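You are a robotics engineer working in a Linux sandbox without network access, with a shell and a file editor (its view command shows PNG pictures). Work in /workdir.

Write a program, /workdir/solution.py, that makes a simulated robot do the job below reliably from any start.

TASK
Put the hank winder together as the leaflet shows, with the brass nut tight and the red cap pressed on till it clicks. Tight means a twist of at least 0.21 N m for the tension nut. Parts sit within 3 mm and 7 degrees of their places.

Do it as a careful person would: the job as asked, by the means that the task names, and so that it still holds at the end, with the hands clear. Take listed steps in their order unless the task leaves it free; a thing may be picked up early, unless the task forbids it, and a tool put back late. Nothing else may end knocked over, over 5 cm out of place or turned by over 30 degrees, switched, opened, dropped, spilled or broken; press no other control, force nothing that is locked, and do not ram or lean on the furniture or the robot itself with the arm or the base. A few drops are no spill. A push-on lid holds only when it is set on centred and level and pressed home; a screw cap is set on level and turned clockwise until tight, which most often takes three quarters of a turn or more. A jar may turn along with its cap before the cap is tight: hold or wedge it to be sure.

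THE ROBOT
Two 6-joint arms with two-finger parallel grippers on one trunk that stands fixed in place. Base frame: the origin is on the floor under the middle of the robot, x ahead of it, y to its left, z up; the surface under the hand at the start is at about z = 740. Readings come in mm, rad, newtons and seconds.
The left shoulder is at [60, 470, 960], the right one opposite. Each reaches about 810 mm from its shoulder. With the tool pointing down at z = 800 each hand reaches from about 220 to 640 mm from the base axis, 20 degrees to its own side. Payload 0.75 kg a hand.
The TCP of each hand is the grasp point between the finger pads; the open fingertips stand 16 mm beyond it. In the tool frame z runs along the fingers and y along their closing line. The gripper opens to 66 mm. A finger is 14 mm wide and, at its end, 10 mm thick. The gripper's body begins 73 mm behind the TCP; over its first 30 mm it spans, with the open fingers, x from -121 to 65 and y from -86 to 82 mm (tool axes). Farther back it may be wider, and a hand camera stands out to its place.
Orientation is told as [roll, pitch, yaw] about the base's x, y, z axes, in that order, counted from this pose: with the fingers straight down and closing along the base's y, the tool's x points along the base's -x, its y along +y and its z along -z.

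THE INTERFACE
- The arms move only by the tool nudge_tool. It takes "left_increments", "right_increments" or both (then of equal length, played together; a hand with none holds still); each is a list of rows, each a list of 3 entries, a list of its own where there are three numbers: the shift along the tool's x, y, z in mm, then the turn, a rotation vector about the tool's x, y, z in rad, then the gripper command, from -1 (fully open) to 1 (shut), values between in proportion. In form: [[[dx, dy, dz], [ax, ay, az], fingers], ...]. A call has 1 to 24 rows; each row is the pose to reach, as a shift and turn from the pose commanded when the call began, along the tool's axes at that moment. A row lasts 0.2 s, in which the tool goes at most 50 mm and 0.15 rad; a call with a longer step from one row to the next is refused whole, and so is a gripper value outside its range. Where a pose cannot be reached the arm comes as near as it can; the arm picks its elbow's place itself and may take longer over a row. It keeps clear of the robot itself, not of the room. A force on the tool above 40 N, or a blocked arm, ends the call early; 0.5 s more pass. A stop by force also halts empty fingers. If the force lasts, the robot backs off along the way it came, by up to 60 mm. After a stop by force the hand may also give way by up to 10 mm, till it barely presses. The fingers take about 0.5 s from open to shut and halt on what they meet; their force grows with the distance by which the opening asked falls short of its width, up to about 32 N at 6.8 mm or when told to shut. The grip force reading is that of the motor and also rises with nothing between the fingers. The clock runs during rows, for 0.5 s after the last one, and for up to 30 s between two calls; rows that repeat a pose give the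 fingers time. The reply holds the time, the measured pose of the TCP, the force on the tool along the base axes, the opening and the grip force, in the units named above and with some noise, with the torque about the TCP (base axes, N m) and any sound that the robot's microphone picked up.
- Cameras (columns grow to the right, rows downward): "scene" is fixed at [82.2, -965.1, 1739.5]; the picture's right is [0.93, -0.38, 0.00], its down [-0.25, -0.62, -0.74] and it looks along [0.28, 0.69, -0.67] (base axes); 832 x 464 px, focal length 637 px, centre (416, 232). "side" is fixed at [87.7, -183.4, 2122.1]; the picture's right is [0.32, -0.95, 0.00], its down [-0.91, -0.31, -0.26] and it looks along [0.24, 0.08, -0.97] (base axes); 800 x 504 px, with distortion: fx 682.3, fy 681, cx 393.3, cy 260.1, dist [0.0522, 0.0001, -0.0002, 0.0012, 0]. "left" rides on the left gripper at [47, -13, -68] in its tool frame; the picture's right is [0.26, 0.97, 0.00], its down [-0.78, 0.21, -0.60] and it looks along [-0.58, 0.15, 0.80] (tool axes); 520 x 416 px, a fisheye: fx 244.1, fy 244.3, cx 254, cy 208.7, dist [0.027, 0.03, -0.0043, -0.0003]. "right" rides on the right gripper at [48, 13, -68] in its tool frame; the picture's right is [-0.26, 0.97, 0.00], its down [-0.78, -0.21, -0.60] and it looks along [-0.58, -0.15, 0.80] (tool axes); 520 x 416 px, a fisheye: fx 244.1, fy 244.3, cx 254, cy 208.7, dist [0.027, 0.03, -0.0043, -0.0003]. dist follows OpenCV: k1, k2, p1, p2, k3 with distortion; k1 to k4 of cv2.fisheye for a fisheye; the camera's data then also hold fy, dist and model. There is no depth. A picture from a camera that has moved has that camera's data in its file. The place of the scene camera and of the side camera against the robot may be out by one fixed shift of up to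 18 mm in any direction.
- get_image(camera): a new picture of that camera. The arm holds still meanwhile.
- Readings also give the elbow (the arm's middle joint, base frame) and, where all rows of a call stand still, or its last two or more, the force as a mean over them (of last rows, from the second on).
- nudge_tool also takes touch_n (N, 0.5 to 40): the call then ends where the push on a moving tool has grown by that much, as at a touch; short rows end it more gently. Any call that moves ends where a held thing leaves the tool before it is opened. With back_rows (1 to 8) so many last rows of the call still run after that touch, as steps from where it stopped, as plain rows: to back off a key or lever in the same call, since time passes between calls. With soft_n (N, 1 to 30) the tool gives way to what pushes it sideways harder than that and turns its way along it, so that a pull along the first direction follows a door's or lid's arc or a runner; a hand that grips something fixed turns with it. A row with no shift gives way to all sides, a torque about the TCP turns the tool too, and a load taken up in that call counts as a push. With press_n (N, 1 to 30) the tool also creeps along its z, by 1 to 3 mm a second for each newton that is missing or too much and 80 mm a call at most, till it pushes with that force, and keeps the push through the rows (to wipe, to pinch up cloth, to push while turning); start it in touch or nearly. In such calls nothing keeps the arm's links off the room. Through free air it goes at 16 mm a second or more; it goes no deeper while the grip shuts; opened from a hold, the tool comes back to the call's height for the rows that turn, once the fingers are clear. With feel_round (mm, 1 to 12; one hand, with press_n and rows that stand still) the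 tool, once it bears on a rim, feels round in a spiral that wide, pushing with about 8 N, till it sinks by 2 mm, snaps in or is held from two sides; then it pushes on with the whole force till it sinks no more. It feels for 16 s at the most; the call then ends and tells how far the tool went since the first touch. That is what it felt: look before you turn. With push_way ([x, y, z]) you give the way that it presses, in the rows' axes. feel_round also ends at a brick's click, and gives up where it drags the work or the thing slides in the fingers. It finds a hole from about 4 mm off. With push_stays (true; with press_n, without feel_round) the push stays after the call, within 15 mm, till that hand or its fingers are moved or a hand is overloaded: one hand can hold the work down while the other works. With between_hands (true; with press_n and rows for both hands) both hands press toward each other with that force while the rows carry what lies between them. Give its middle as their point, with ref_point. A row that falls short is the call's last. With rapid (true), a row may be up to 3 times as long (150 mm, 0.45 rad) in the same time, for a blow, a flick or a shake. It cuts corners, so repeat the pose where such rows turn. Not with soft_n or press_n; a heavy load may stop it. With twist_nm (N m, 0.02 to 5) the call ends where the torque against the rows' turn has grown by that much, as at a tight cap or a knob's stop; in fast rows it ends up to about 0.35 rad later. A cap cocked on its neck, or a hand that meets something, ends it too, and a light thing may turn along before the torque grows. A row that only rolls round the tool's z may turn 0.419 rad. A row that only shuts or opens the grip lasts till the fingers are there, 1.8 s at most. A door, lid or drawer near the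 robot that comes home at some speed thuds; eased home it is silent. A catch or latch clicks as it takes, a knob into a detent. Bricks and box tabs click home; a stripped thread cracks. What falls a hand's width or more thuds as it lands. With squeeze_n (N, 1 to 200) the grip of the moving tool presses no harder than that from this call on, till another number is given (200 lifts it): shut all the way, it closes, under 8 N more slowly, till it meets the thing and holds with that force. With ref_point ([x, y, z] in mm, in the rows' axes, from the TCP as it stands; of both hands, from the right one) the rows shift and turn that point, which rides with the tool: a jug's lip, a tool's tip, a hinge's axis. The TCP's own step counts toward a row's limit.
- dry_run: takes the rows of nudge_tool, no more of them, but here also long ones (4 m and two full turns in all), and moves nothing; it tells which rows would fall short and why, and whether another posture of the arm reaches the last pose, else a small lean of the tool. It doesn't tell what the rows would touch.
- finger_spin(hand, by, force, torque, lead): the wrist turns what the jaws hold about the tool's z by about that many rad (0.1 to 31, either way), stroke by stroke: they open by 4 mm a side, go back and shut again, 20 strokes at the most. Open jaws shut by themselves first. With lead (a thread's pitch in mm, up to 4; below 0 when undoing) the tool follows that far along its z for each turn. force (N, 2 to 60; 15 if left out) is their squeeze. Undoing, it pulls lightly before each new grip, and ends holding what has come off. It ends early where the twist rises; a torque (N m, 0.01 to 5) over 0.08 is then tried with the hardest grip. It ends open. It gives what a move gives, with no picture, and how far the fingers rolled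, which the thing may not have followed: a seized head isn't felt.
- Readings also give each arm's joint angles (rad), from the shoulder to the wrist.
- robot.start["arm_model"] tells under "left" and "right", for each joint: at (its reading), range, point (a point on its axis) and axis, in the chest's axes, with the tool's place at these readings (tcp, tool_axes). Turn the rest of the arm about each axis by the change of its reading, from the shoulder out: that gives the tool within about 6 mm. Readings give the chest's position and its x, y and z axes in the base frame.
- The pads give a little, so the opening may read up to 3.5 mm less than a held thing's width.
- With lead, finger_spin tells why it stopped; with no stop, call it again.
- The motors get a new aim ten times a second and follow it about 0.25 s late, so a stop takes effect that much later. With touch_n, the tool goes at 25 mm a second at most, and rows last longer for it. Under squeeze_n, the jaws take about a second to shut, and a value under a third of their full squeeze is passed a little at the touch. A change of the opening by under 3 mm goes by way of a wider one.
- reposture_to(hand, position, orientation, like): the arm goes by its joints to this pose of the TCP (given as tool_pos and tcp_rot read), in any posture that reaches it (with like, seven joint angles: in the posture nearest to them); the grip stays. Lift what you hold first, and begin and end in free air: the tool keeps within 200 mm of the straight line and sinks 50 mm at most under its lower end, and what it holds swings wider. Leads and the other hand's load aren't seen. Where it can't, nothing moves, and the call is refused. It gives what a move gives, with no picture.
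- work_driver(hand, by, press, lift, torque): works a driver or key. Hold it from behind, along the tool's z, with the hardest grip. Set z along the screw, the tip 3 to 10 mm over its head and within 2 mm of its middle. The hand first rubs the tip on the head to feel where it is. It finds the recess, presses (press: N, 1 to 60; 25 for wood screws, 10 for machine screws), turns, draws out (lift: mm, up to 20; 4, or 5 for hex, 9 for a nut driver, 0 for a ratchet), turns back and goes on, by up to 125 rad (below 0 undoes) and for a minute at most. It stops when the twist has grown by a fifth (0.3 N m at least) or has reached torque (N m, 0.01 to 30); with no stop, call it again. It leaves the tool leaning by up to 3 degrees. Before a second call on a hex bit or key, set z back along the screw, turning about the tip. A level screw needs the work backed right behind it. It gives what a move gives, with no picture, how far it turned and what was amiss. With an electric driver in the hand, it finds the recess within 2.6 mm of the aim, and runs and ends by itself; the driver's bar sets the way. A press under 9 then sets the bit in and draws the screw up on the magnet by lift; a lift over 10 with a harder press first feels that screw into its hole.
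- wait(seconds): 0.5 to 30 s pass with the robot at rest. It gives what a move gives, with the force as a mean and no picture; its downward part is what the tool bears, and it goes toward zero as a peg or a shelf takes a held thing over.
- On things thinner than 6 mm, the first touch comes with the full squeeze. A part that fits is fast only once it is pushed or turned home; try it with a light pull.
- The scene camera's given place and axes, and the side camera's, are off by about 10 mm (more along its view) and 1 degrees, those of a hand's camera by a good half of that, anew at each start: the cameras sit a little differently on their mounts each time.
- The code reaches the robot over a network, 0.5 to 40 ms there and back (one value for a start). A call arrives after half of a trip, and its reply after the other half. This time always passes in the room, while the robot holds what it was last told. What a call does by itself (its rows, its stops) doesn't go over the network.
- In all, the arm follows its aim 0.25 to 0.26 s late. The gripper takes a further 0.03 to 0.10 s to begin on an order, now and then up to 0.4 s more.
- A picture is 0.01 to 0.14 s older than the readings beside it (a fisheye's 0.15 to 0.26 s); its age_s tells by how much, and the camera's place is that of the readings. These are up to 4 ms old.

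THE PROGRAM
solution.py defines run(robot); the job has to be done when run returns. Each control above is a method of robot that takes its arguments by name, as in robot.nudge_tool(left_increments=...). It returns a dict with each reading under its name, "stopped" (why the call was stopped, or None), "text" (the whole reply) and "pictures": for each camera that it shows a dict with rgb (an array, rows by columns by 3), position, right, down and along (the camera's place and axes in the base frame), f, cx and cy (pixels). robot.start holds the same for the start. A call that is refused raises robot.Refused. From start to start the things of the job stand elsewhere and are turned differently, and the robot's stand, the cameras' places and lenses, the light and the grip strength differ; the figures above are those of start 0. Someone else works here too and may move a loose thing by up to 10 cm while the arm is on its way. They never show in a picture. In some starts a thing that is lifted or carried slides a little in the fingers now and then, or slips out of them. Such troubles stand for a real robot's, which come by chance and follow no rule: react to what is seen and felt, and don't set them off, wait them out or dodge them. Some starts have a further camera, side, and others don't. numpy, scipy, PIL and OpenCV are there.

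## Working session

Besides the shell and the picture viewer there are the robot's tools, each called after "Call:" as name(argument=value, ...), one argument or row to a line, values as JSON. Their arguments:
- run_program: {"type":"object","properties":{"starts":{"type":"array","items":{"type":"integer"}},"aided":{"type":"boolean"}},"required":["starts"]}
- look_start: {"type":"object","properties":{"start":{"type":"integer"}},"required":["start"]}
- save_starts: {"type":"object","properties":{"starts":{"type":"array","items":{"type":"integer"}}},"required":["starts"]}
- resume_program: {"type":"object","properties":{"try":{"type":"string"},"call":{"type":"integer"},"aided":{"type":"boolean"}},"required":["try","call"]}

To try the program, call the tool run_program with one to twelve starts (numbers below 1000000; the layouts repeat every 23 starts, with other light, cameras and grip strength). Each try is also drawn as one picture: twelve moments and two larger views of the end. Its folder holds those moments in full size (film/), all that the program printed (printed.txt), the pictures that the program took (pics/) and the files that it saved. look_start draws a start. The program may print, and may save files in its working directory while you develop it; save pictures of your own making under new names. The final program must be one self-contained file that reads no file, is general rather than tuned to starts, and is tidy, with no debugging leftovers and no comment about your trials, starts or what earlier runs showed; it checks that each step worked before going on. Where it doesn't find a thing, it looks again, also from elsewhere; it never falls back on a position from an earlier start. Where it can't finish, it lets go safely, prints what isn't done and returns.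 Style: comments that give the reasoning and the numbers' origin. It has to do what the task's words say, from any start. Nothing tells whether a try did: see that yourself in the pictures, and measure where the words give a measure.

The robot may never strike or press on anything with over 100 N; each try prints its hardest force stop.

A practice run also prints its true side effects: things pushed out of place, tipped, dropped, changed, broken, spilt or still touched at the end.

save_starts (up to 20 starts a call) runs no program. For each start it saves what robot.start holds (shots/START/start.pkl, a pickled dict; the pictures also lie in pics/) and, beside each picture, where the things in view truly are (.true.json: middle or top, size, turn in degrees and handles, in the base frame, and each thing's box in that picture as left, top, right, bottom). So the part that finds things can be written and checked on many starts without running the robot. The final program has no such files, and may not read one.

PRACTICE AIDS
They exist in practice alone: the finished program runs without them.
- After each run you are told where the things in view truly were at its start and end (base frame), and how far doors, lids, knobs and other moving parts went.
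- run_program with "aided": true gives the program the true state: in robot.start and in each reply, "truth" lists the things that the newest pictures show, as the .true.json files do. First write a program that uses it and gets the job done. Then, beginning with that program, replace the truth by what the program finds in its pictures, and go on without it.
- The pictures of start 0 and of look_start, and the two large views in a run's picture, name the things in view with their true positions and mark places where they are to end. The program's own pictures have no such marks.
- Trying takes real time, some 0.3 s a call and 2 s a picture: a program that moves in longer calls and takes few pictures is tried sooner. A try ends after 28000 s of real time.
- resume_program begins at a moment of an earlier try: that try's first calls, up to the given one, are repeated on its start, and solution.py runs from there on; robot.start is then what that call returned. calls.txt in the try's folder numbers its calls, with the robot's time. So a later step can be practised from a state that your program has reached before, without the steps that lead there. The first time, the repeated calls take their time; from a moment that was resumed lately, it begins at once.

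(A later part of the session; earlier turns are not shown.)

```bash
cd /workdir; cat src/h_task.py
```

```text
# ------------------------------------------------------------------------------------------------ taking and leaving

class Handler(Worker):
    """Picks loose parts up and sets them down."""

    nut_tight = False

    def seat_of(self, part):
        """Each part rests on the one before it; the pegs go into the winding arm wherever that points."""
        shape, base, arm = part.shape, self.room.base, self.part(ARM)
        if shape is PEG:
            x = PEG_HOLE if part is self.part(PEG) else -PEG_HOLE
            T = arm.pose if arm.fitted else self.seat_of(arm).pose
            return Seat(T @ at((x, 0, ARM.height - PIN_LENGTH)) @ spins(PEG), PIN_LENGTH)
        tip, stack = next((tip, stack) for tip, stack in STACKS if shape in stack)
        z = BASE_TOP + sum(below.height for below in stack[:stack.index(shape)])
        z += NUT_THREAD if shape is NUT and not self.nut_tight else 0
        return Seat(base @ pose((shape is ARM) * 90 * DEG * Z, (tip[0], tip[1], z)) @ spins(shape), tip[2] - z)

    def part(self, shape):
        return next(part for part in self.room.parts if part.shape is shape)

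    def planner(self, part):
        return Planner(self.room, self.hands, part, self.seat_of(part))

    def in_the_way(self, part):
        """The loose part that keeps this one from being moved, and the places that it has to keep away from.

        The others are thought away, nearest first, until there is a way.
        """
        shoulder = min(SHOULDER.values(), key=lambda place: norm(place - part.middle))
        behind = part.middle + 70 * unit((shoulder - part.middle) * (1, 1, 0))
        others = sorted(self.room.loose(besides=part), key=lambda other: norm(other.middle - behind))
        poses = [other.pose for other in others]
        try:
            for other in others:
                other.pose = None
                move = self.planner(part).plan()
                if move:
                    return other, [behind, place_of(move.seat.pose)]
        finally:
            for other, T in zip(others, poses):
                other.pose = T
        part.lose(part.middle)
        raise Trouble(f"no way to take hold of it at {part.last_seen.round()}")

    def above(self, part, tool, height):
        """The tool pose drawn back until the fingertips are height over the top of the part."""
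        top = apply(part.pose, part.shape.solid)[:, 2].max()
        return at(max(top + height - apply(tool, TIPS)[2], height) * way_out(tool)) @ tool

    def lookout(self, part, tool):
        """The tool pose drawn back until the part can be seen whole, and the wide open gripper clears its neighbours."""
        poses = np.array([self.above(part, tool, height) for height in range(24, 90, 6)])
        gaps = self.room.heights().widened(6).gap(poses, np.vstack([BODY, gripper_fingers(OPEN)]))
        return poses[np.minimum(gaps, 5).argmax()]

    def approach(self, part, away_from=()):
        """Bring a hand above the part and look; give the move that takes it from where it is seen to be."""
        move = self.planner(part).plan(None, away_from)
        for _ in range(3):
            if move is None:
                break
            hand, before = move.hand, part.pose
            self.travel(hand, self.lookout(part, move.tool))
            self.notice(self.look(hand), part)
            # The tool follows the part's middle and tilt, but not the meaningless spin of a round one.
            shift = aligned(part.shape, part.pose, before) @ inv(before)
            move.tool = shift @ move.tool
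            cost = Space(self.room, part).costs(hand, move.tool[None], move.grasp.opening, picking=True)
            if norm(turn_of(shift)) < 8 * DEG and cost < np.inf:
                break
            move = self.planner(part).plan(hand, away_from)
        return move

    def notice(self, view, part):
        """Check that the part, and those round it, are still where they were.

        One picture may show little of a part, above all of polished steel, so in doubt it looks from other sides.
        """
        doubted = [other for other in self.room.loose(besides=part) if self.room.gone(other, view)]
        doubted += [] if self.confirm(part, view) else [part]
        for other in doubted:
            other.lose(other.middle)
        if doubted:
            self.search(doubted, doubted[-1].last_seen)
        moved = [other for other in doubted if other.pose is None or norm(other.middle - other.last_seen) > 8]
        if moved:
            raise Trouble("not where it was: " + ", ".join(other.shape.name for other in moved))

    def straddle(self, part, move):
        """Bring the open fingers down on either side of the part."""
        hand, out = move.hand, way_out(move.tool)
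        ready, close = self.above(part, move.tool, 8), at(7 * out) @ move.tool
        if norm(hand.miss(ready, BITE)[:2]) > 12 or angle(hand.tool[:3, 1], ready[:3, 1]) > 10 * DEG:
            self.travel(hand, self.lookout(part, move.tool))
        hand.opening = move.grasp.opening
        hand.go(ready)
        hand.settle(ready, BITE, 1.5)
        if hand.lower(close, BITE, 15, out) < 4:
            hand.steer(at(-2.5 * out) @ close, BITE, True)
        if 1.8 < hand.lower(move.tool, BITE, 3, out) < hand.slack + 3:
            hand.steer(at(-2 * out) @ move.tool, BITE, True, pressing=True)
        miss = hand.miss(move.tool, BITE)
        if miss[2] > 4 or norm(miss[:2]) > 4:
            hand.go(self.lookout(part, hand.tool))
            raise Trouble("the fingers are held up")

    def take(self, part, move):
        hand, shape = move.hand, part.shape
        part.failed.append(move.tool)  # until it is lifted
        self.straddle(part, move)
        hand.grip(0, squeeze_n=200)
        self.calibration.loosen(BOARD, 0.7)
        # The opening reads about 1 mm less than the width held.
        if not move.grasp.width - 4 < hand.width < (2 * shape.radius if shape.round else move.grasp.width) + 2:
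            width = hand.width
            hand.grip(min(max(move.grasp.opening, width + 10), OPEN))
            hand.go(self.lookout(part, hand.tool))
            part.lose(part.middle)
            raise Trouble(f"the fingers closed to {width} mm, not to its {move.grasp.width} mm")
        hand.load, part.pose = Load(part, move.grasp, move.tool), None
        hand.go(at(30 * Z) @ hand.tool, 7)  # straight up, out of any cup or holder
        part.failed.clear()

    def measure(self, load, view):
        """A part's pose in the fingers, or None. They centre it and line it up, but it may slide or tilt between them.

        One picture tells depth and tilt poorly, so a pose far from the last one has to fit clearly better.
        """
        def fit(xs, zs, tilts, shift, tilt):
            x, z, tilts = grid(xs, zs, tilts).T
            guesses = at(BITE + np.c_[x, 0 * x, z]) @ about(Y, tilts * DEG) @ at(-BITE) @ load.pose
            return Fit(load.part.shape, [view], view.tool @ guesses, (4, 3, 2, 1.2, 0.8),
                       (shift, 0.5, shift, 0.015, tilt, 0.015), view.tool)

        best = fit((0, 2, -2), (0, 2, -2), [0], 1.5, 0.025)
        if best.quality < 0.6:
            far = fit(range(-14, 15, 7), range(-7, 22, 7), range(-75, 76, 15), 6, 0.3)
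            best = far if far.score > 1.25 * max(best.score, 0) + 3 else best
        return aligned(load.part.shape, inv(view.tool) @ best.pose, load.pose) if best.good else None

    def hover(self, hand, seat):
        """Carry the load to above its seat and measure it there. Gives the pose in which it is to be let go."""
        load = hand.load
        for attempt in range(4):
            tools = at(3 * Z) @ seat.poses @ load.tool
            costs = Space(self.room, load.part).costs(hand, tools, load.opening, seat.depth + 20, near=True)
            if costs.min() == np.inf:
                raise Trouble("as it lies in the fingers, it cannot be put there")
            before, choice = load.pose, costs.argmin()
            self.travel(hand, at((seat.depth + 20) * Z) @ tools[choice])
            view = self.look_at_base(hand, 0.7) if seat.final else self.look(hand)
            seen = self.measure(load, view)
            load.pose = before if seen is None else seen
            if seat.final:
                if BASE not in view.edges and attempt == 0:
                    self.find_plates()
                    seen = None
                elif load.part.shape is PEG:
                    self.follow_arm([view])
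                seat = self.seat_of(load.part)
            if seen is not None and norm(turn_of(seen @ inv(before))) < 5 * DEG:
                break
        return seat.poses[choice]

    def follow_arm(self, views):
        """The fitted winding arm is free to turn on its spindle."""
        arm = self.part(ARM)
        guesses = np.concatenate([[arm.pose], self.seat_of(arm).pose @ about(Z, np.arange(-90, 90, 5) * DEG)])
        fit = Fit(ARM, views, guesses, (4, 3, 2, 1.2, 0.8), (0.3, 0.3, 0.1, 0.001, 0.001, 0.2))
        if fit.good:
            arm.pose = aligned(ARM, fit.pose, arm.pose)
        for part in self.room.parts:
            if part.shape is PEG and part.fitted:
                part.pose = self.seat_of(part).pose

    def let_go(self, hand):
        load, hand.load = hand.load, None
        load.part.pose, load.part.views = hand.tool @ load.pose, []
        hand.grip(load.opening)
        hand.go(self.lookout(load.part, hand.tool), 9)
        hand.grip(OPEN)

    def set_down(self, hand, seat):
        """A part that is pressed on the board drags it along, and standing pegs topple. Heights are good to 1.5 mm,
        so a squat part is let go 2 mm up; only a tall one is taken down till it touches."""
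        load = hand.load
        tool, height = self.hover(hand, seat) @ load.tool, -1.5 if load.part.shape in (PEG, GUIDE) else 2
        hand.go(at(11 * Z) @ tool)
        if hand.lower(at(height * Z) @ tool, BITE, 2.5) + height > 7:
            hand.go(at(30 * Z) @ hand.tool)
            raise Trouble("something lies on the spot where it was to be set down")
        self.let_go(hand)
        self.notice(self.look(hand), load.part)

    def put_aside(self, hand):
        """After trouble: set down what the hand still holds, on a free spot or else where it came from."""
        tried = []
        for last in (False, False, True):
            load = hand.load
            if not hand.holding:
                break
            try:
                move = Move() if last else self.planner(load.part).relay([Move(0, hand, load)], Move(), tried)
                tried += [place_of(move.seat.pose)] if move.seat else []
                self.set_down(hand, move.seat or Seat(load.origin[None]))
            except Trouble as trouble:
                print(f"Setting the {load.part.shape.name} aside: {trouble}.")
        if hand.holding:
            bottom = apply(hand.tool @ hand.load.pose, hand.load.part.shape.solid)[:, 2].min()
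            hand.lower(at((TABLE - bottom) * Z) @ hand.tool, BITE, 4)
            self.let_go(hand)
        if hand.load:  # it has slipped out, somewhere near here
            hand.load.part.lose(np.r_[place_of(hand.tool)[:2], BOARD_TOP])
            hand.load = None
            hand.grip(OPEN)


# ------------------------------------------------------------------------------------------------ the job

# A part goes on if it is within about 1.5 mm. Where it does not, these offsets are tried, with a picture before each ring.
TAPS = [np.vstack([0 * X, radius * spokes(count, 0.3 * count)]) for radius, count in ((1.4, 6), (2.8, 9), (4.2, 13))]
STROKE = 2.7  # how far the wrist rolls to either side
NUT_TWIST = 0.21  # N m, as the task asks
ARM_PLAY = 1.3 * DEG  # the pegs are 65 mm out on the winding arm, so this puts them 1.5 mm off their places


class Assembler(Handler):
    def seated(self, part, T):
        """Whether a measured pose is the seat's, as far as a picture tells. A part on its spindle cannot be off sideways,
        and one that has missed it or hangs on its tip is 5 mm or more too high."""
        seat = self.seat_of(part).pose
        error = inv(seat) @ aligned(part.shape, T, seat)
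        return norm(error[:2, 3]) < 5.5 and -6 < error[2, 3] < 5 and angle(axis_of(error), Z) < 12 * DEG

    def enter(self, hand, tool, depth, offsets):
        """Tap until the part sinks over its spindle or into its hole. Gives the tool pose that then has it seated."""
        mouth, probe = place_of(hand.load.pose), min(depth + 2, 9)
        for offset in offsets:
            entry = at(offset + depth * Z) @ tool
            if hand.miss(entry, mouth)[2] < 10:
                hand.go(at(15 * Z) @ entry)
            hand.settle(at(6 * Z) @ entry, mouth, 0.35)
            # The heights are good to about 2 mm, and a chamfer takes up 1 mm more.
            if hand.lower(at(-probe * Z) @ entry, mouth, 2.5) < probe - min(depth - 2.2, 6):
                return at(hand.miss(entry, mouth) * (1, 1, 0) + offset) @ tool
        return None

    def insert(self, hand):
        """Bring the load to its seat, and see that it is there and has not just slid or tilted in the fingers."""
        load = hand.load
        # A tap beside a peg's hole turns the winding arm a little, so there it looks before each one.
        for offsets in np.vstack(TAPS[:2])[:, None] if load.part.shape is PEG else TAPS:
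            seat = self.seat_of(load.part)
            target = self.hover(hand, seat)
            tool = self.enter(hand, target @ load.tool, seat.depth, offsets)
            if tool is not None:
                mouth = place_of(load.pose)
                if seat.depth > 25 and hand.lower(at(7 * Z) @ tool, mouth, 12) < 7:
                    hand.steer(at(4 * Z) @ tool, mouth, True)
                hand.lower(tool, mouth, 3)
                if load.part.shape is CAP:
                    self.press(hand, tool, mouth)
                    if self.cap_holds:
                        return
                seen = self.measure(load, self.look_at_base(hand, 1.5))
                load.pose = load.pose if seen is None else seen
                if self.seated(load.part, hand.tool @ load.pose):
                    return
            hand.go(at(15 * Z) @ hand.tool, 5)
            self.calibration.loosen(BASE, 2)
        raise Trouble("it does not go on")

    @property
    def cap_holds(self):
        """It snaps as it goes home, and pops if it comes off again."""
        return [sound for sound in self.sounds if sound in ("snap", "click", "pop")][-1:] in (["snap"], ["click"])

    def press(self, hand, tool, point):
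        """Push harder and harder until the cap is heard; that takes about 10 N, and 14 mm make up to 30 N."""
        for depth in np.arange(2, 15, 2):
            if self.cap_holds or not hand.steer(at(-depth * Z) @ tool, point, True, pressing=True):
                break
        hand.play([hand.q] * 2, pressing=True)

    def press_with_fingertips(self, cap):
        hand = self.right
        tools = self.seat_of(cap).poses @ at(CAP.height * Z) @ POINTING_DOWN @ at(-TIPS)
        tool = tools[Space(self.room, cap).costs(hand, tools, 0).argmin()]
        self.travel(hand, at(30 * Z) @ tool)
        hand.grip(0, squeeze_n=10)
        hand.settle(at(8 * Z) @ tool, TIPS, 1)
        hand.lower(tool, TIPS, 3)
        self.press(hand, tool, TIPS)
        hand.go(at(30 * Z) @ tool)
        hand.grip(OPEN)

    def screw_down(self, nut):
        """Turn the nut clockwise stroke by stroke; it runs freely for some six turns of 1.25 mm."""
        hand, (_, _, width, _, _) = self.right, HOLDS[NUT][0]
        # At this height the fingertips stay 6 mm clear of the cone, and the nut's rim is on the broad part of the pads.
        tools = self.seat_of(nut).poses @ at((17.5 - (not self.nut_tight) * NUT_THREAD) * Z) @ POINTING_DOWN
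        tool = tools[abs(hand.joints_for(tools)[:, 5] + STROKE - 0.2).argmin()]
        self.travel(hand, self.above(nut, tool, 24))
        self.look_at_base(hand, 0.7)
        centre = np.r_[place_of(self.seat_of(nut).pose)[:2], tool[2, 3]]
        hand.opening = width + 14
        free, stiff = [0.05], False  # the twists of free strokes; the wrist's own friction reads as about that much
        for _ in range(20):
            # Once the nut stops, the pads roll along it and take the hand up to 10 mm aside; so it centres anew.
            hand.settle(frame(hand.tool[:3, 0], -Z, centre), 11 * Z, 1.5)
            hand.roll(-STROKE - hand.q[5], 0.4)
            hand.settle(frame(hand.tool[:3, 0], -Z, centre), 11 * Z, 0.7)
            hand.grip(0, squeeze_n=200 if stiff else 9)
            if abs(hand.width - width) > 4:
                break
            if stiff:
                twist = self.tighten(hand) - np.clip(np.median(free), 0, 0.1)
                self.nut_tight, stiff = twist > 1.3 * NUT_TWIST, twist > 0.3 * NUT_TWIST
            else:
                # Under this light grip the pads slip at about 0.15 N m, so the stop on twist may not come.
                stiff = not hand.roll(2 * STROKE, 0.35, twist_nm=0.15) or self.twist(hand) > 0.17
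                free += [] if stiff else [self.twist(hand)]
            if self.nut_tight or hand.width < width - 10:
                break
            hand.grip(width + 14)
        hand.grip(min(hand.width, width) + 14)
        hand.go(self.above(nut, hand.tool, 24), 9)
        hand.grip(OPEN)
        view = self.check_base(hand)
        if self.nut_tight and not self.seen_seated(nut, [view]):
            self.nut_tight = False
            raise Trouble("the nut has jammed before it is down on the cone")

    def twist(self, hand):
        """The clockwise twist that the hand gives, with the wrist's own friction in it."""
        return hand.reading[hand.side + "_torque"][2]

    def tighten(self, hand):
        """Go on in small steps with the full grip, until the twist is well over what is asked, or does not come, or
        the nut begins to leave the pads. Gives the twist; one reading is off by up to 0.1 N m, so five are averaged."""
        twists, width = [0.0] * 5, hand.width
        for step in range(30):
            hand.roll(0.02, 0.03)
            twists.append(self.twist(hand))
            twist = np.mean(twists[-5:])
            if twist > 1.8 * NUT_TWIST or step > 8 and twist < 0.5 * NUT_TWIST or hand.width < width - 1.5:
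                break
        return twist

    def seen_seated(self, part, views):
        """Whether the part is seen in its seat. Before it says no, it looks from two more sides."""
        shape, views = part.shape, list(views)
        for more in (True, True, False):
            if shape is PEG:
                self.follow_arm(views)
            seat = self.seat_of(part).pose
            guesses = np.concatenate([at(height * Z) @ slid(shape, seat) for height in (0, 7, 14)])
            fit = Fit(shape, views, guesses, (4, 3, 2, 1.2), (2, 2, 3, 0.1, 0.1, 0.2))
            if fit.good and self.seated(part, fit.pose):
                return True
            if more:
                views += filter(None, [self.look_at(apply(seat, shape.middle), 90, views)])
        return False

    def search_winder(self, part):
        """A part that is nowhere on the table may have come to rest on its spindle or beside it."""
        seat, views = self.seat_of(part), []
        for _ in range(3):
            views += filter(None, [self.look_at(place_of(seat.pose) + seat.depth * Z, 120, views)])
        guesses = [at(np.outer(np.arange(0, seat.depth + 8, 7), Z)) @ seat.pose]
        guesses += [resting_poses(part.shape, place_of(seat.pose) + offset) for offset in 18 * spokes(5)]
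        fit = Fit(part.shape, views, np.concatenate(guesses))
        if fit.good and fit.quality > 0.42:
            part.pose, part.views = fit.pose, views

    def locate(self, part):
        for _ in range(2):
            if part.pose is None:
                self.search([part], part.last_seen)
            if part.pose is None:
                self.search_winder(part)
        return part.pose is not None

    def fit_on(self, hand):
        part = hand.load.part
        self.insert(hand)
        self.let_go(hand)
        view = self.check_base(hand)
        if not self.seen_seated(part, [view]):
            part.lose(part.middle)
            raise Trouble("it is not seen in its place")
        part.pose, part.fitted = self.seat_of(part).pose, True
        if part.shape is ARM:
            self.follow_arm([view])

    def install(self, part):
        """Find the part, take it, if need be by way of a free spot, and put it on; after trouble, begin again."""
        for _ in range(12):
            try:
                if not self.locate(part):
                    break
                if self.seated(part, part.pose):
                    part.pose, part.fitted = self.seat_of(part).pose, True
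                    return
                moving, move = part, self.approach(part)
                if move is None:
                    moving, places = self.in_the_way(part)
                    move = self.approach(moving, places)
                if move is None:
                    raise Trouble(f"the {moving.shape.name} is in its way")
                self.take(moving, move)
                if not move.seat.final:
                    self.set_down(move.hand, move.seat)
                    continue
                self.fit_on(move.hand)
                return
            except Trouble as trouble:
                print(f"The {part.shape.name}: {trouble}.")
                for hand in self.hands:
                    self.put_aside(hand)
                self.find_plates()
        raise Trouble(f"the {part.shape.name} could not be {'found' if part.pose is None else 'put on'}")

    def make_fast(self):
        """Tighten the nut and press the cap home, once they are on; a push on the winding arm can lever the cap off again."""
        for _ in range(3):
            try:
                if self.part(NUT).fitted and not self.nut_tight:
                    self.screw_down(self.part(NUT))
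                if self.part(CAP).fitted and not self.cap_holds:
                    self.press_with_fingertips(self.part(CAP))
            except Trouble as trouble:
                print(f"Making the nut and the cap fast: {trouble}.")

    def arm_turn(self):
        """How far the fitted winding arm is turned out of line with the base."""
        seat = self.seat_of(self.part(ARM)).pose
        return turn_of(inv(seat) @ self.part(ARM).pose)[2]

    def straighten(self):
        """Shut the fingers on an end of the winding arm where that should be, which turns it into line.

        The open fingers take in 10 degrees at a time. What one go has missed by, the next one allows for.
        """
        arm, bias = self.part(ARM), 0
        grasps = [[Grasp(ARM, (x, 9, OPEN, 0, 0), lean * DEG) for lean in (0, 15, -15)] for x in (70, -70)]
        for _ in range(12):
            aim = np.clip(0, self.arm_turn() - 10 * DEG, self.arm_turn() + 10 * DEG)
            moves = self.planner(arm).picks(self.seat_of(arm).pose @ about(Z, aim - bias), grasps)
            if abs(self.arm_turn()) < ARM_PLAY or not moves:
                break
            hand, tool = moves[0].hand, moves[0].tool
            self.travel(hand, self.lookout(arm, tool))
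            self.straddle(arm, moves[0])
            hand.settle(tool, BITE, 0.3)
            for force in (12, 20):  # the fingers may halt at the first touch
                hand.grip(0, squeeze_n=force)
            hand.grip(OPEN)
            hand.go(at(75 * Z) @ tool)
            self.follow_arm([self.check_base(hand)])
            bias += 0.6 * np.clip(self.arm_turn() - aim, -2 * DEG, 2 * DEG) * (aim == 0)

    def inspect(self):
        """Look at the whole winder from two sides and put right what has shifted. False if it has to look again."""
        views = []
        self.calibration.loosen(BASE, 2)
        for _ in range(2):
            views += filter(None, [self.look_at(apply(self.room.base, np.array([0, -10, 800.0])), 130, views)])
        self.room.map_fixtures()
        self.follow_arm(views)
        # The nut and the cap keep the parts under them in place.
        missing = [part for part in self.room.parts if part.shape in (GUIDE, CAP, PEG) and not self.seen_seated(part, views)]
        for part in missing:
            part.lose(part.middle)
        if missing:
            return False
        if abs(self.arm_turn()) > ARM_PLAY + 0.3 * DEG:  # two looks differ by about that much
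            self.straighten()
            return False
        return True

    def assemble(self):
        self.survey()
        for _ in range(4):
            for part in self.room.parts:
                if not part.fitted:
                    self.install(part)
                    self.make_fast()
            if self.inspect():
                break
            self.make_fast()
        else:
            raise Trouble("the last check of the winder keeps failing")
        if not self.nut_tight or not self.cap_holds:
            raise Trouble("the cap has not clicked" if self.nut_tight else "the nut has not come tight")


def run(robot):
    job = Assembler(robot)
    try:
        job.assemble()
        print("The winder is put together.")
    except Trouble as trouble:
        missing = [part.shape.name for part in job.room.parts if not part.fitted]
        print(f"Not done: {trouble}. Not on the winder: {', '.join(missing) or 'nothing'}.")
    for hand in job.hands:
        try:
            job.rest(hand)
        except Trouble as trouble:
            print(f"The {hand.side} hand is not back at rest: {trouble}.")
```

```bash
cd /workdir; cat src/a_geometry.py src/b_camera.py
```

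```text
"""Assemble the hank winder.

The hand cameras first calibrate both arms on the edges of the parts board and of the winder's base. Then each
part is found, picked up, measured in the fingers, threaded on and checked, in the leaflet's order. A part that is
out of the right arm's reach, or lies on its side, is first set down upright on a free spot.

Lengths are in mm, angles in rad, poses are 4 x 4 matrices. Sizes of things and colours are measured in calibrated
hand camera pictures; the robot's figures are from its description.
"""
import re
from functools import lru_cache

import cv2
import numpy as np
from scipy.spatial.transform import Rotation

cv2.setNumThreads(1)

X, Y, Z = np.eye(3)
DEG = np.pi / 180
CROSS = np.array([np.pad(np.cross(np.eye(3), axis), (0, 1)).ravel() for axis in (X, Y, Z)])  # v @ CROSS: v x (.)
TABLE = 740.0


class Trouble(Exception):
    """A step did not work; the caller looks again and tries anew."""


# ------------------------------------------------------------------------------------------------ poses

def norm(v):
    return np.sqrt(dot(v, v))


def unit(v):
    return v / (norm(v)[..., None] + 1e-12)


def dot(a, b):
    return np.einsum("...i,...i", a, b)


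def angle(a, b):
    return np.arccos(np.clip(dot(unit(a), unit(b)), -1, 1))


def pose(turn=(0, 0, 0), shift=(0, 0, 0)):
    """Pose(s) from rotation vector(s) and position(s)."""
    turn = np.asarray(turn, float)
    K = (turn @ CROSS).reshape(turn.shape[:-1] + (4, 4))
    amount = np.sqrt(dot(turn, turn) + 1e-18)[..., None, None]
    return at(shift) @ (np.eye(4) + np.sin(amount) / amount * K + (1 - np.cos(amount)) / amount ** 2 * K @ K)


def about(axis, amount):
    return pose(np.multiply.outer(amount, axis))


def at(position):
    T = np.zeros(np.shape(position)[:-1] + (4, 4)) + np.eye(4)
    T[..., :3, 3] = position
    return T


def frame(x, z, origin):
    """Pose(s) with the given z axis and the x axis as near to x as that allows."""
    z = unit(np.asarray(z, float))
    x = unit(x - z * dot(x, z)[..., None])
    x, z, origin = np.broadcast_arrays(x, z, origin)
    T = at(origin)
    T[..., :3, :3] = np.stack([x, np.cross(z, x), z], -1)
    return T


def inv(T):
    return np.linalg.inv(T)


def turn_of(T):
    return Rotation.from_matrix(T[..., :3, :3].reshape(-1, 3, 3)).as_rotvec().reshape(T.shape[:-2] + (3,))


def place_of(T):
    return T[..., :3, 3]


def axis_of(T):
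    return T[..., :3, 2]


def rotate(T, vectors):
    return vectors @ np.swapaxes(T[..., :3, :3], -1, -2)


def apply(T, points):
    """Points (n, 3) carried by one pose or by many; one point (3,) by one pose."""
    return rotate(T, points) + (place_of(T) if T.ndim == 2 else place_of(T)[..., None, :])


def grid(*ranges):
    """All combinations of the given values, one to a row."""
    return np.stack(np.meshgrid(*ranges, indexing="ij"), -1).reshape(-1, len(ranges)).astype(float)


def block(low, high, gap):
    """Points all over a box."""
    points = grid(*(np.linspace(a, b, int(np.ceil((b - a) / gap)) + 1) for a, b in zip(low, high)))
    return points[((points == low) | (points == high)).any(1)]


# ------------------------------------------------------------------------------------------------ kinematics
# Link lengths and ranges as robot.start["arm_model"] lists them: waist, shoulder, elbow and a spherical wrist.

SHOULDER = {"left": np.array([60.0, 470.0, 960.0]), "right": np.array([60.0, -470.0, 960.0])}
JOINT_AXES = (Z, Y, Y, Z, Y, Z)
UPPER_ARM, FOREARM, WRIST_TO_TCP = np.array([59.55, 0, 300.0]), 300.0, 199.8
LINKS = (0 * Z, UPPER_ARM, FOREARM * Z, 0 * Z, 0 * Z, WRIST_TO_TCP * Z)
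# The ranges less a margin; the elbow and the wrist's pitch also keep away from their stretched (singular) poses.
JOINT_MIN = np.array([-2.9, -1.7, 0.60, -2.9, 0.20, -2.9])
JOINT_MAX = np.array([2.9, 1.19, 2.90, 2.9, 2.10, 2.9])
STRETCHED = 0.82  # below this elbow angle the joints' friction alone reads as up to 40 N along the arm
POINTING_DOWN = about(Y, np.pi)


def chain(side, q):
    """The frames of the six joints and, last, of the tool."""
    frames = [at(SHOULDER[side])]
    for j, (axis, link) in enumerate(zip(JOINT_AXES, LINKS)):
        frames.append(frames[-1] @ about(axis, q[..., j]) @ at(link))
    return frames


def forward(side, q):
    return chain(side, q)[-1]


def inverse(side, T, least_elbow=0.0):
    """Joint angles for tool pose(s), elbow up. The tool falls short of a pose that takes a straighter elbow."""
    wrist = place_of(T) - WRIST_TO_TCP * axis_of(T) - SHOULDER[side]
    upper, lean = norm(UPPER_ARM), np.arctan2(UPPER_ARM[0], UPPER_ARM[2])
    bend = np.arccos(np.clip((dot(wrist, wrist) - upper ** 2 - FOREARM ** 2) / (2 * upper * FOREARM), -1, 1))
    bend = np.maximum(bend, least_elbow - lean)
    waist = np.arctan2(wrist[..., 1], wrist[..., 0])
    shoulder = (np.arctan2(norm(wrist[..., :2]), wrist[..., 2]) - lean
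                - np.arctan2(FOREARM * np.sin(bend), upper + FOREARM * np.cos(bend)))
    M = about(Y, -shoulder - bend - lean) @ about(Z, -waist) @ T
    return np.stack([waist, shoulder, bend + lean, np.arctan2(M[..., 1, 2], M[..., 0, 2]),
                     np.arccos(np.clip(M[..., 2, 2], -1, 1)), np.arctan2(M[..., 2, 1], -M[..., 2, 0])], -1)


def room_to_limits(q):
    """How far the joint nearest to its limit is from it; below 0 the pose is not to be used."""
    return np.minimum(q - JOINT_MIN, JOINT_MAX - q).min(-1)


def read_pose(reading, side):
    turn = Rotation.from_euler("xyz", reading[side + "_tcp_rot"]).as_rotvec()
    return pose(turn, reading[side + "_tool_pos"]) @ POINTING_DOWN


# ------------------------------------------------------------------------------------------------ the gripper
# Measured from the other hand's pictures, in tool axes. A finger is a thin wedge that widens toward the rail.

OPEN = 66.0
BITE = np.array([3.5, 0, 11.5])  # between the fingers, 4 mm behind their tips; this point is put on a part's axis
TIPS = np.array([3.5, 0, 15.5])
#                          z, x from, x to, y from, y to (y counts outward from half the opening)
FINGER_SECTIONS = np.array([[-73, -24, 24, 8, 30], [-55, -29, 29, 6.5, 27], [-45, -26, 28, 6, 26],
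                            [-25, -17, 21, 4, 20], [15.5, -1.5, 9, 0, 2]])


def finger(side, width, step=8.0):
    """Rings of eight points round one finger, from the rail to the tip."""
    z = np.linspace(-73, 15.5, int(88.5 / step) + 1)
    x0, x1, y0, y1 = (np.interp(z, FINGER_SECTIONS[:, 0], column)[:, None] for column in FINGER_SECTIONS[:, 1:].T)
    u, v = np.array([[0, 0.5, 1, 1, 1, 0.5, 0, 0], [0, 0, 0, 0.5, 1, 1, 1, 0.5]])
    return np.stack([x0 + u * (x1 - x0), side * (width / 2 + y0 + v * (y1 - y0)), z[:, None] + 0 * u], -1)
# ------------------------------------------------------------------------------------------------ pictures
# A colour is (ln R/G, ln G/B, ln brightness), all against the table's, so neither the light nor a camera's cast
# or exposure changes it.

TABLE_COLOUR, WOOD, GREEN = np.array([[0, 0, 0], [0.22, 0.30, 0.0], [-0.20, 0.13, -0.42]])


def colour_of(rgb):
    logs = np.log(np.maximum(rgb, 0.02))
    return np.stack([logs[..., 0] - logs[..., 1], logs[..., 1] - logs[..., 2],
                     np.log(np.maximum(rgb.mean(-1), 0.02))], -1)


def rgb_of(colour):
    rgb = np.exp([colour[0], 0, -colour[1]])
    return rgb / rgb.mean()


def sample(image, uv):
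    """The image at pixel positions of any shape, interpolated."""
    count = uv.size // 2
    rows = np.resize(uv.astype(np.float32), (count // 1024 + 1, 1024, 2))  # cv2.remap takes no very long rows
    values = cv2.remap(image, rows, None, cv2.INTER_LINEAR, borderMode=cv2.BORDER_REPLICATE)
    return values.reshape((-1,) + image.shape[2:])[:count].reshape(uv.shape[:-1] + image.shape[2:])


class View:
    """One hand camera picture, with the joint angles and the opening it was taken at."""

    LENS_RIM = 268  # px from the centre; the fisheye's picture is black beyond

    def __init__(self, hand, picture):
        self.hand, self.q, self.width, self.raw = hand, hand.q, hand.width, picture["rgb"]
        self.focal = np.array([picture["f"], picture["fy"]])
        self.centre = np.array([picture["cx"], picture["cy"]])
        self.dist = np.r_[picture["dist"][::-1], 1]
        camera = frame(np.asarray(picture["right"]), picture["along"], picture["position"])
        self.read_mount = inv(forward(hand.side, self.q)) @ camera
        self.white = np.full(3, 110.0)
        self.shaded = hand.load is not None  # between the fingers a part gets little light
        self.edges = {}
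        self.locate()

    def locate(self, state=None):
        """Set the camera's pose on the tool and in the room from the calibration."""
        error = (self.hand.calibration.state if state is None else state)[self.hand.slots]
        self.mount = pose(error[12:], place_of(self.read_mount) + error[9:12]) @ at(-place_of(self.read_mount))
        self.mount = self.mount @ self.read_mount
        self.links = at(error[6:9]) @ np.array(np.broadcast_arrays(*chain(self.hand.side, self.q + error[:6])))
        self.tool = self.links[-1]
        self.camera = self.tool @ self.mount
        self.eye = place_of(self.camera)
        self.mask = None

    def project(self, points):
        local = (points - self.eye) @ self.camera[:3, :3]
        radius = np.hypot(local[..., 0], local[..., 1]) + 1e-9
        theta = np.arctan2(radius, local[..., 2])
        return local[..., :2] * (theta * np.polyval(self.dist, theta ** 2) / radius)[..., None] * self.focal + self.centre

    def rays(self, uv):
        xy = (uv - self.centre) / self.focal
        radius = theta = norm(xy) + 1e-9
        for _ in range(5):
            theta = radius / np.polyval(self.dist, theta ** 2)
        local = np.concatenate([xy * (np.sin(theta) / radius)[..., None], np.cos(theta)[..., None]], -1)
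        return rotate(self.camera, local)

    def inside(self, uv):
        size = np.array(self.raw.shape[1::-1])
        return np.all((uv > 3) & (uv < size - 4), -1) & (norm(uv - self.centre) < self.LENS_RIM)

    def clear(self, uv, fingers=True):
        """Which pixels are in the picture and not on the gripper. fingers: for each pixel, which of the two count."""
        if self.mask is None:
            masks = np.zeros((2, *self.raw.shape[:2]), np.uint8)
            for side, mask in zip((1, -1), masks):
                rings = self.project(apply(self.tool, finger(side, self.width).reshape(-1, 3))).reshape(-1, 8, 2)
                for pair in zip(rings, rings[1:]):
                    cv2.fillConvexPoly(mask, cv2.convexHull(np.vstack(pair).round().astype(np.int32)), 255)
            self.mask = cv2.dilate(np.dstack(masks), np.ones((7, 7), np.uint8))
        above_rail = uv[..., 1] < len(self.raw) - 44
        return self.inside(uv) & above_rail & ~((sample(self.mask, uv) > 0) & fingers).any(-1)

    def shows(self, points):
        """Which points are in the picture, not behind the fingers and not down in a cup or a socket."""
        # A line of sight that stays between the jaws passes in front of the fingers.
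        outward = np.maximum(dot(points - place_of(self.tool), self.tool[:3, 1])[..., None] * (1, -1),
                             self.mount[1, 3] * np.array([1, -1]))
        shown = self.clear(self.project(points), outward > self.width / 2 + 2)
        for plate in (BOARD, BASE):
            hollows = apply(plate.pose(self.hand.calibration.state), plate.hollows[:, :3])
            for (x, y, top), radius in zip(hollows, plate.hollows[:, 3]):
                shown &= (points[..., 2] > top) | (np.hypot(points[..., 0] - x, points[..., 1] - y) > radius)
        return shown

    def fixes(self, plate):
        """Whether it has locked on a side and on an end of the plate; the sides alone leave its place along them open."""
        ends = abs(self.edges[plate][0][:, 1]) > plate.half[1] - 1 if plate in self.edges else np.zeros(0, bool)
        return min(ends.sum(), (~ends).sum()) >= 4

    def rgb(self, uv):
        return (sample(self.raw, uv) + np.float32(1)) / self.white.astype(np.float32)

    def colour(self, uv):
        return colour_of(self.rgb(uv))

    def normals(self, points, tangents):
        """Pixel positions of edge points and the edges' normals there, to the right of the tangents."""
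        uv = self.project(points)
        along = unit(self.project(points + 0.5 * tangents) - uv)
        return uv, np.stack([-along[..., 1], along[..., 0]], -1)

    def gradients(self, points, uv, normals):
        """Pixels that each point moves along its normal for each mm that it moves along x, y and z."""
        return np.stack([dot(self.project(points + 0.1 * axis) - uv, normals) / 0.1 for axis in (X, Y, Z)], -1)

    def profiles(self, uv, normals, offsets, breadth=1):
        """RGB across edges, averaged over a few pixels along them against the grain."""
        across = uv[..., None, :] + normals[..., None, :] * offsets[:, None]
        along = np.stack([-normals[..., 1], normals[..., 0]], -1)[..., None, :]
        return sum(self.rgb(across + k * along) for k in range(-breadth, breadth + 1)) / (2 * breadth + 1)

    def balance(self):
        """Take the table as white. A camera's cast is constant, its exposure is not."""
        uv = grid(np.arange(4, self.raw.shape[1], 4), np.arange(4, self.raw.shape[0], 4))
        rays = self.rays(uv)
        spot = self.eye + rays * ((TABLE - self.eye[2]) / np.minimum(rays[:, 2:], -1e-3))
        # Only the middle of the table, in front of both arms, is sure to be neither floor nor wall.
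        uv = uv[self.clear(uv) & (abs(spot[:, 0] - 465) < 175) & (abs(spot[:, 1] + 130) < 350)]
        rgb = sum(sample(self.raw, uv + step) + 1.0 for step in grid((-1, 1), (-1, 1))) / 4
        rgb = rgb[rgb.mean(-1) > 30]
        casts = self.hand.casts
        guess = np.median(casts, 0) if casts else rgb_of((-0.08, 0))  # the table is a slightly cold grey
        grey = (abs(colour_of(rgb / guess)[:, :2]).max(-1) < (0.1 if casts else 0.17)) & (rgb.mean(-1) < 190)
        if grey.sum() > 500:
            casts.append(np.median(rgb[grey] / rgb[grey].mean(-1, keepdims=True), 0))
        cast = np.median(casts, 0) if casts else guess
        colours = colour_of(rgb / cast)
        levels = np.concatenate([colours[norm(colours[:, :2] - c[:2]) < 0.09, 2] - c[2]
                                 for c in (TABLE_COLOUR, WOOD, GREEN)])
        self.white = cast * (np.exp(np.median(levels)) if len(levels) > 50 else 110)


# ------------------------------------------------------------------------------------------------ calibration
# The readings are a few mm and degrees off. Per arm, 15 numbers explain that to about 0.2 mm: six joint offsets,
# a shift of the arm's foot and the camera's pose on its mount. They are fitted together with the places (x, y, yaw)
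# of the board and the base to the outlines of these two plates in all pictures.

class Plate:
    """A flat box whose outline is its bottom edge on the side near the camera and its top edge on the far side."""

    def __init__(self, slot, size, bottom, top, colour, hollows):
        """hollows: x, y, height of the rim and radius of whatever a part's foot may be hidden in."""
        self.slots, self.half, self.hollows = slice(slot, slot + 3), np.array(size) / 2, np.array(hollows, float)
        self.bottom, self.top, self.colour = bottom, top, colour

    def pose(self, state):
        x, y, yaw = state[self.slots]
        return pose(yaw * Z, (x, y, 0))

    def outline(self, eye):
        """Points and tangents in the plate's frame, and which of them are bottom edges."""
        rows = []
        for axis, sign in ((0, 1), (0, -1), (1, 1), (1, -1)):
            out = sign * (X, Y)[axis]
            tangent, near = np.cross(Z, out), dot(eye, out) > self.half[axis]
            middle = out * self.half[axis] + Z * (self.bottom if near else self.top)
            reach = self.half[1 - axis] - 5
            rows += [np.r_[middle + s * tangent, tangent, near] for s in np.arange(-reach, reach + 1, 6)]
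        rows = np.array(rows)
        return rows[:, :3], rows[:, 3:6], rows[:, 6] > 0

    def find_edges(self, view, state, reach):
        """Where this plate's colour gives way to the table's, within reach (px) of where it is expected."""
        T = self.pose(state)
        points, tangents, near = self.outline(apply(inv(T), view.eye))
        uv, normals = view.normals(apply(T, points), rotate(T, tangents))
        seen = view.clear(uv)
        if seen.sum() < 5:
            return None
        points, near, uv, normals = points[seen], near[seen], uv[seen], normals[seen]
        offsets = np.arange(-reach - 5, reach + 5.1, 0.5)
        rgb = view.profiles(uv, normals, offsets, 2).astype(np.float32)
        colours, level = colour_of(rgb), rgb.mean(-1)
        spread = 0.3 * np.sum(self.colour[:2] ** 2)
        plate = cv2.blur(np.exp(-norm(colours[..., :2] - self.colour[:2]) ** 2 / spread) * (level > 0.25), (5, 1))
        table = cv2.blur(np.exp(-norm(colours[..., :2]) ** 2 / spread) * (level > 0.45) * (level < 1.5), (5, 1))
        match, offsets = plate[:, :-14] * table[:, 14:], offsets[7:-7]
        # The share of the plate's colour in each pixel; the contact shadow along a bottom edge is divided out.
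        weights = rgb_of(self.colour) - 1
        share = rgb @ weights / (weights @ weights) / np.where(near[:, None], level, level[:, [level.shape[1] // 2]])
        slope = -cv2.GaussianBlur(np.gradient(share, 0.5, axis=1), (0, 0), 1.5, sigmaY=1e-3)[:, 7:-7]
        best = (match * np.clip(slope, 0, 0.3) * np.exp(-0.5 * (offsets / reach) ** 2)).argmax(1)
        best, fraction = peak(slope, best)
        rows = np.arange(len(uv))
        good = (match[rows, best] > 0.3) & (slope[rows, best] > 0.08)
        found = uv + normals * (offsets[best] + 0.5 * fraction)[:, None]
        return (points[good], found[good], normals[good]) if good.sum() >= 5 else None


def peak(values, index):
    """Climb each row of values from index to the next maximum; give its index and the sub-sample fraction."""
    def value(k):
        return np.take_along_axis(values, (index + k)[..., None], -1)[..., 0]

    for _ in range(2):
        index = np.clip(index, 2, values.shape[-1] - 3)
        index = index + (value(1) > value(0)) - (value(-1) > value(0))
    curvature = np.minimum(value(-1) - 2 * value(0) + value(1), -1e-6)
    return index, np.clip(0.5 * (value(-1) - value(1)) / curvature, -1, 1)


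# The board has the line guide's holder and two cups for pegs; the base has a socket, and later the arm's two holes.
BOARD = Plate(30, (280, 340), 743.0, 749.0, WOOD, [(90, -125, 766, 16), (90, -50, 763, 9), (90, 20, 763, 9)])
BASE = Plate(33, (99.3, 309.3), 745.0, 753.3, GREEN, [(0, 52, 775, 16), (0, 0, 797, 11), (0, -130, 797, 11)])


class Calibration:
    ARM_SPREAD = np.r_[np.array([0.6, 0.6, 0.6, 2.5, 1.5, 2.5]) * DEG, 4, 4, 2, [6] * 3, [0.5 * DEG] * 3]
    PLATE_SPREAD = np.array([60, 60, 0.15])
    # What the model leaves unexplained in any one picture; it caps the weight of that picture.
    VIEW_NOISE = np.diag(np.r_[[0.25] * 3, [0.05 * DEG] * 3] ** 2)

    def __init__(self):
        self.state = np.zeros(36)
        self.prior = self.state.copy(), np.diag(np.r_[self.ARM_SPREAD, self.ARM_SPREAD, self.PLATE_SPREAD,
                                                      self.PLATE_SPREAD] ** -2.0)
        self.information = self.prior[1]
        self.views = []

    def find_plates(self, view):
        """First guess at both plates: the best fitting green and wooden rectangles in a top view of the table."""
        step, best = 4, {}
        xs, ys = np.arange(150, 850, step), np.arange(-800, 700, step)
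        for plate in (BASE, BOARD):
            best[plate] = (0.45, None)
            for yaw in np.arange(-15, 16, 5) * DEG:
                spots = apply(about(Z, yaw), grid(xs, ys, [plate.top])).reshape(len(xs), len(ys), 3)
                uv = view.project(spots)
                colours = view.colour(uv)
                match = (norm(colours[..., :2] - plate.colour[:2]) < 0.13) & (colours[..., 2] > -0.9)
                match = (match & view.inside(uv)).astype(np.float32)
                inner, outer = (tuple(int(n) for n in (2 * plate.half[::-1] + rim) / step) for rim in (0, 40))
                within, around = (cv2.boxFilter(match, -1, size, normalize=False) for size in (inner, outer))
                score = (2 * within - around) / np.prod(inner)
                if plate is BOARD:  # this kit's board lies beside the base, to its left; another kit lies to its right
                    score[abs(spots[..., 1] - best[BASE][1][1] - 360) > 150] = 0
                if score.max() > best[plate][0]:
                    best[plate] = (score.max(), np.r_[spots.reshape(-1, 3)[score.argmax(), :2], yaw])
            if best[plate][1] is None:
                return
        for plate, (_, place) in best.items():
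            self.state[plate.slots] = self.prior[0][plate.slots] = place
            self.loosen(plate, 15)

    def terms(self, view, plate, state):
        """A picture's edge residuals, their slopes by the camera's pose, and that pose's slopes by the state."""
        points, found, normals = view.edges[plate]
        T = plate.pose(state)
        points = apply(T, points)
        uv = view.project(points)
        slopes = view.gradients(points, uv, normals)
        units = np.hypot(1, norm(slopes))  # px when far, mm when near: there the plates' rounded edges limit it
        by_camera = -np.hstack([slopes, np.cross(points - view.eye, slopes)]) / units[:, None]
        axes = np.array([link[:3, :3] @ axis for link, axis in zip(view.links, JOINT_AXES)])
        by_arm = np.zeros((6, 15))
        by_arm[:, :6] = np.hstack([np.cross(axes, view.eye - place_of(view.links[:6])), axes]).T
        by_arm[:3, 6:9] = np.eye(3)
        by_arm[:3, 9:12] = by_arm[3:, 12:] = view.tool[:3, :3]
        by_state = np.zeros((6, len(state)))
        by_state[:, view.hand.slots] = by_arm
        by_state[:, plate.slots] = -np.array([[*X, 0, 0, 0], [*Y, 0, 0, 0], [*np.cross(Z, view.eye - place_of(T)), *Z]]).T
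        return dot(uv - found, normals) / units, by_camera, by_state

    def adjust(self, views, state, prior, scale, rounds):
        """Gauss-Newton steps; residuals beyond scale count less and less."""
        for _ in range(rounds):
            information, slope = prior[1].copy(), prior[1] @ (state - prior[0])
            for view in views:
                view.locate(state)
                for plate in view.edges:
                    residuals, by_camera, by_state = self.terms(view, plate, state)
                    weighted = by_camera.T * 0.3 / (scale ** 2 * (1 + (residuals / scale) ** 2) ** (1 if scale > 4 else 2))
                    cap = by_state.T @ inv(np.eye(6) + weighted @ by_camera @ self.VIEW_NOISE)
                    information += cap @ weighted @ by_camera @ by_state
                    slope += cap @ weighted @ residuals
            state = state - np.linalg.solve(information, slope)
        for view in views:
            view.locate(state)
        return state, information

    def add(self, view, reach, plates=(BOARD, BASE)):
        """Lock a picture onto the plates, searching ever more narrowly from reach (px), and refit.

        view.edges is left with the plates that it has locked on.
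        """
        state = self.state
        for width, scale in ((45, 12), (30, 6), (16, 3), (8, 1.5), (4, 0.7), (3, 0.6)):
            if width <= reach:
                found = {plate: plate.find_edges(view, state, width) for plate in plates}
                view.edges = {plate: edges for plate, edges in found.items() if edges}
                state, information = self.adjust([view], state, (self.state, self.information), scale, 3)
        locked = [plate for plate in view.edges if np.sum(abs(self.terms(view, plate, state)[0]) < 0.6)
                  > max(12, 0.5 * len(view.edges[plate][0]))]
        if len(locked) == len(view.edges):
            self.state, self.information = state, information
        else:
            view.locate()
            self.add(view, reach, locked)

    def refine(self, view):
        """Fit anew to all pictures so far, which undoes early guesses. Only while the plates are still untouched."""
        if view.edges:
            self.views.append(view)
            self.state, self.information = self.adjust(self.views, self.state, self.prior, 0.7, 2)

    def loosen(self, plate, shift):
        """The plates lie loose on the table: allow that one has slid by about shift since it was last seen."""
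        spread = np.zeros(len(self.state))
        spread[plate.slots] = shift, shift, shift / 200
        self.information = inv(inv(self.information) + np.diag(spread ** 2))
```

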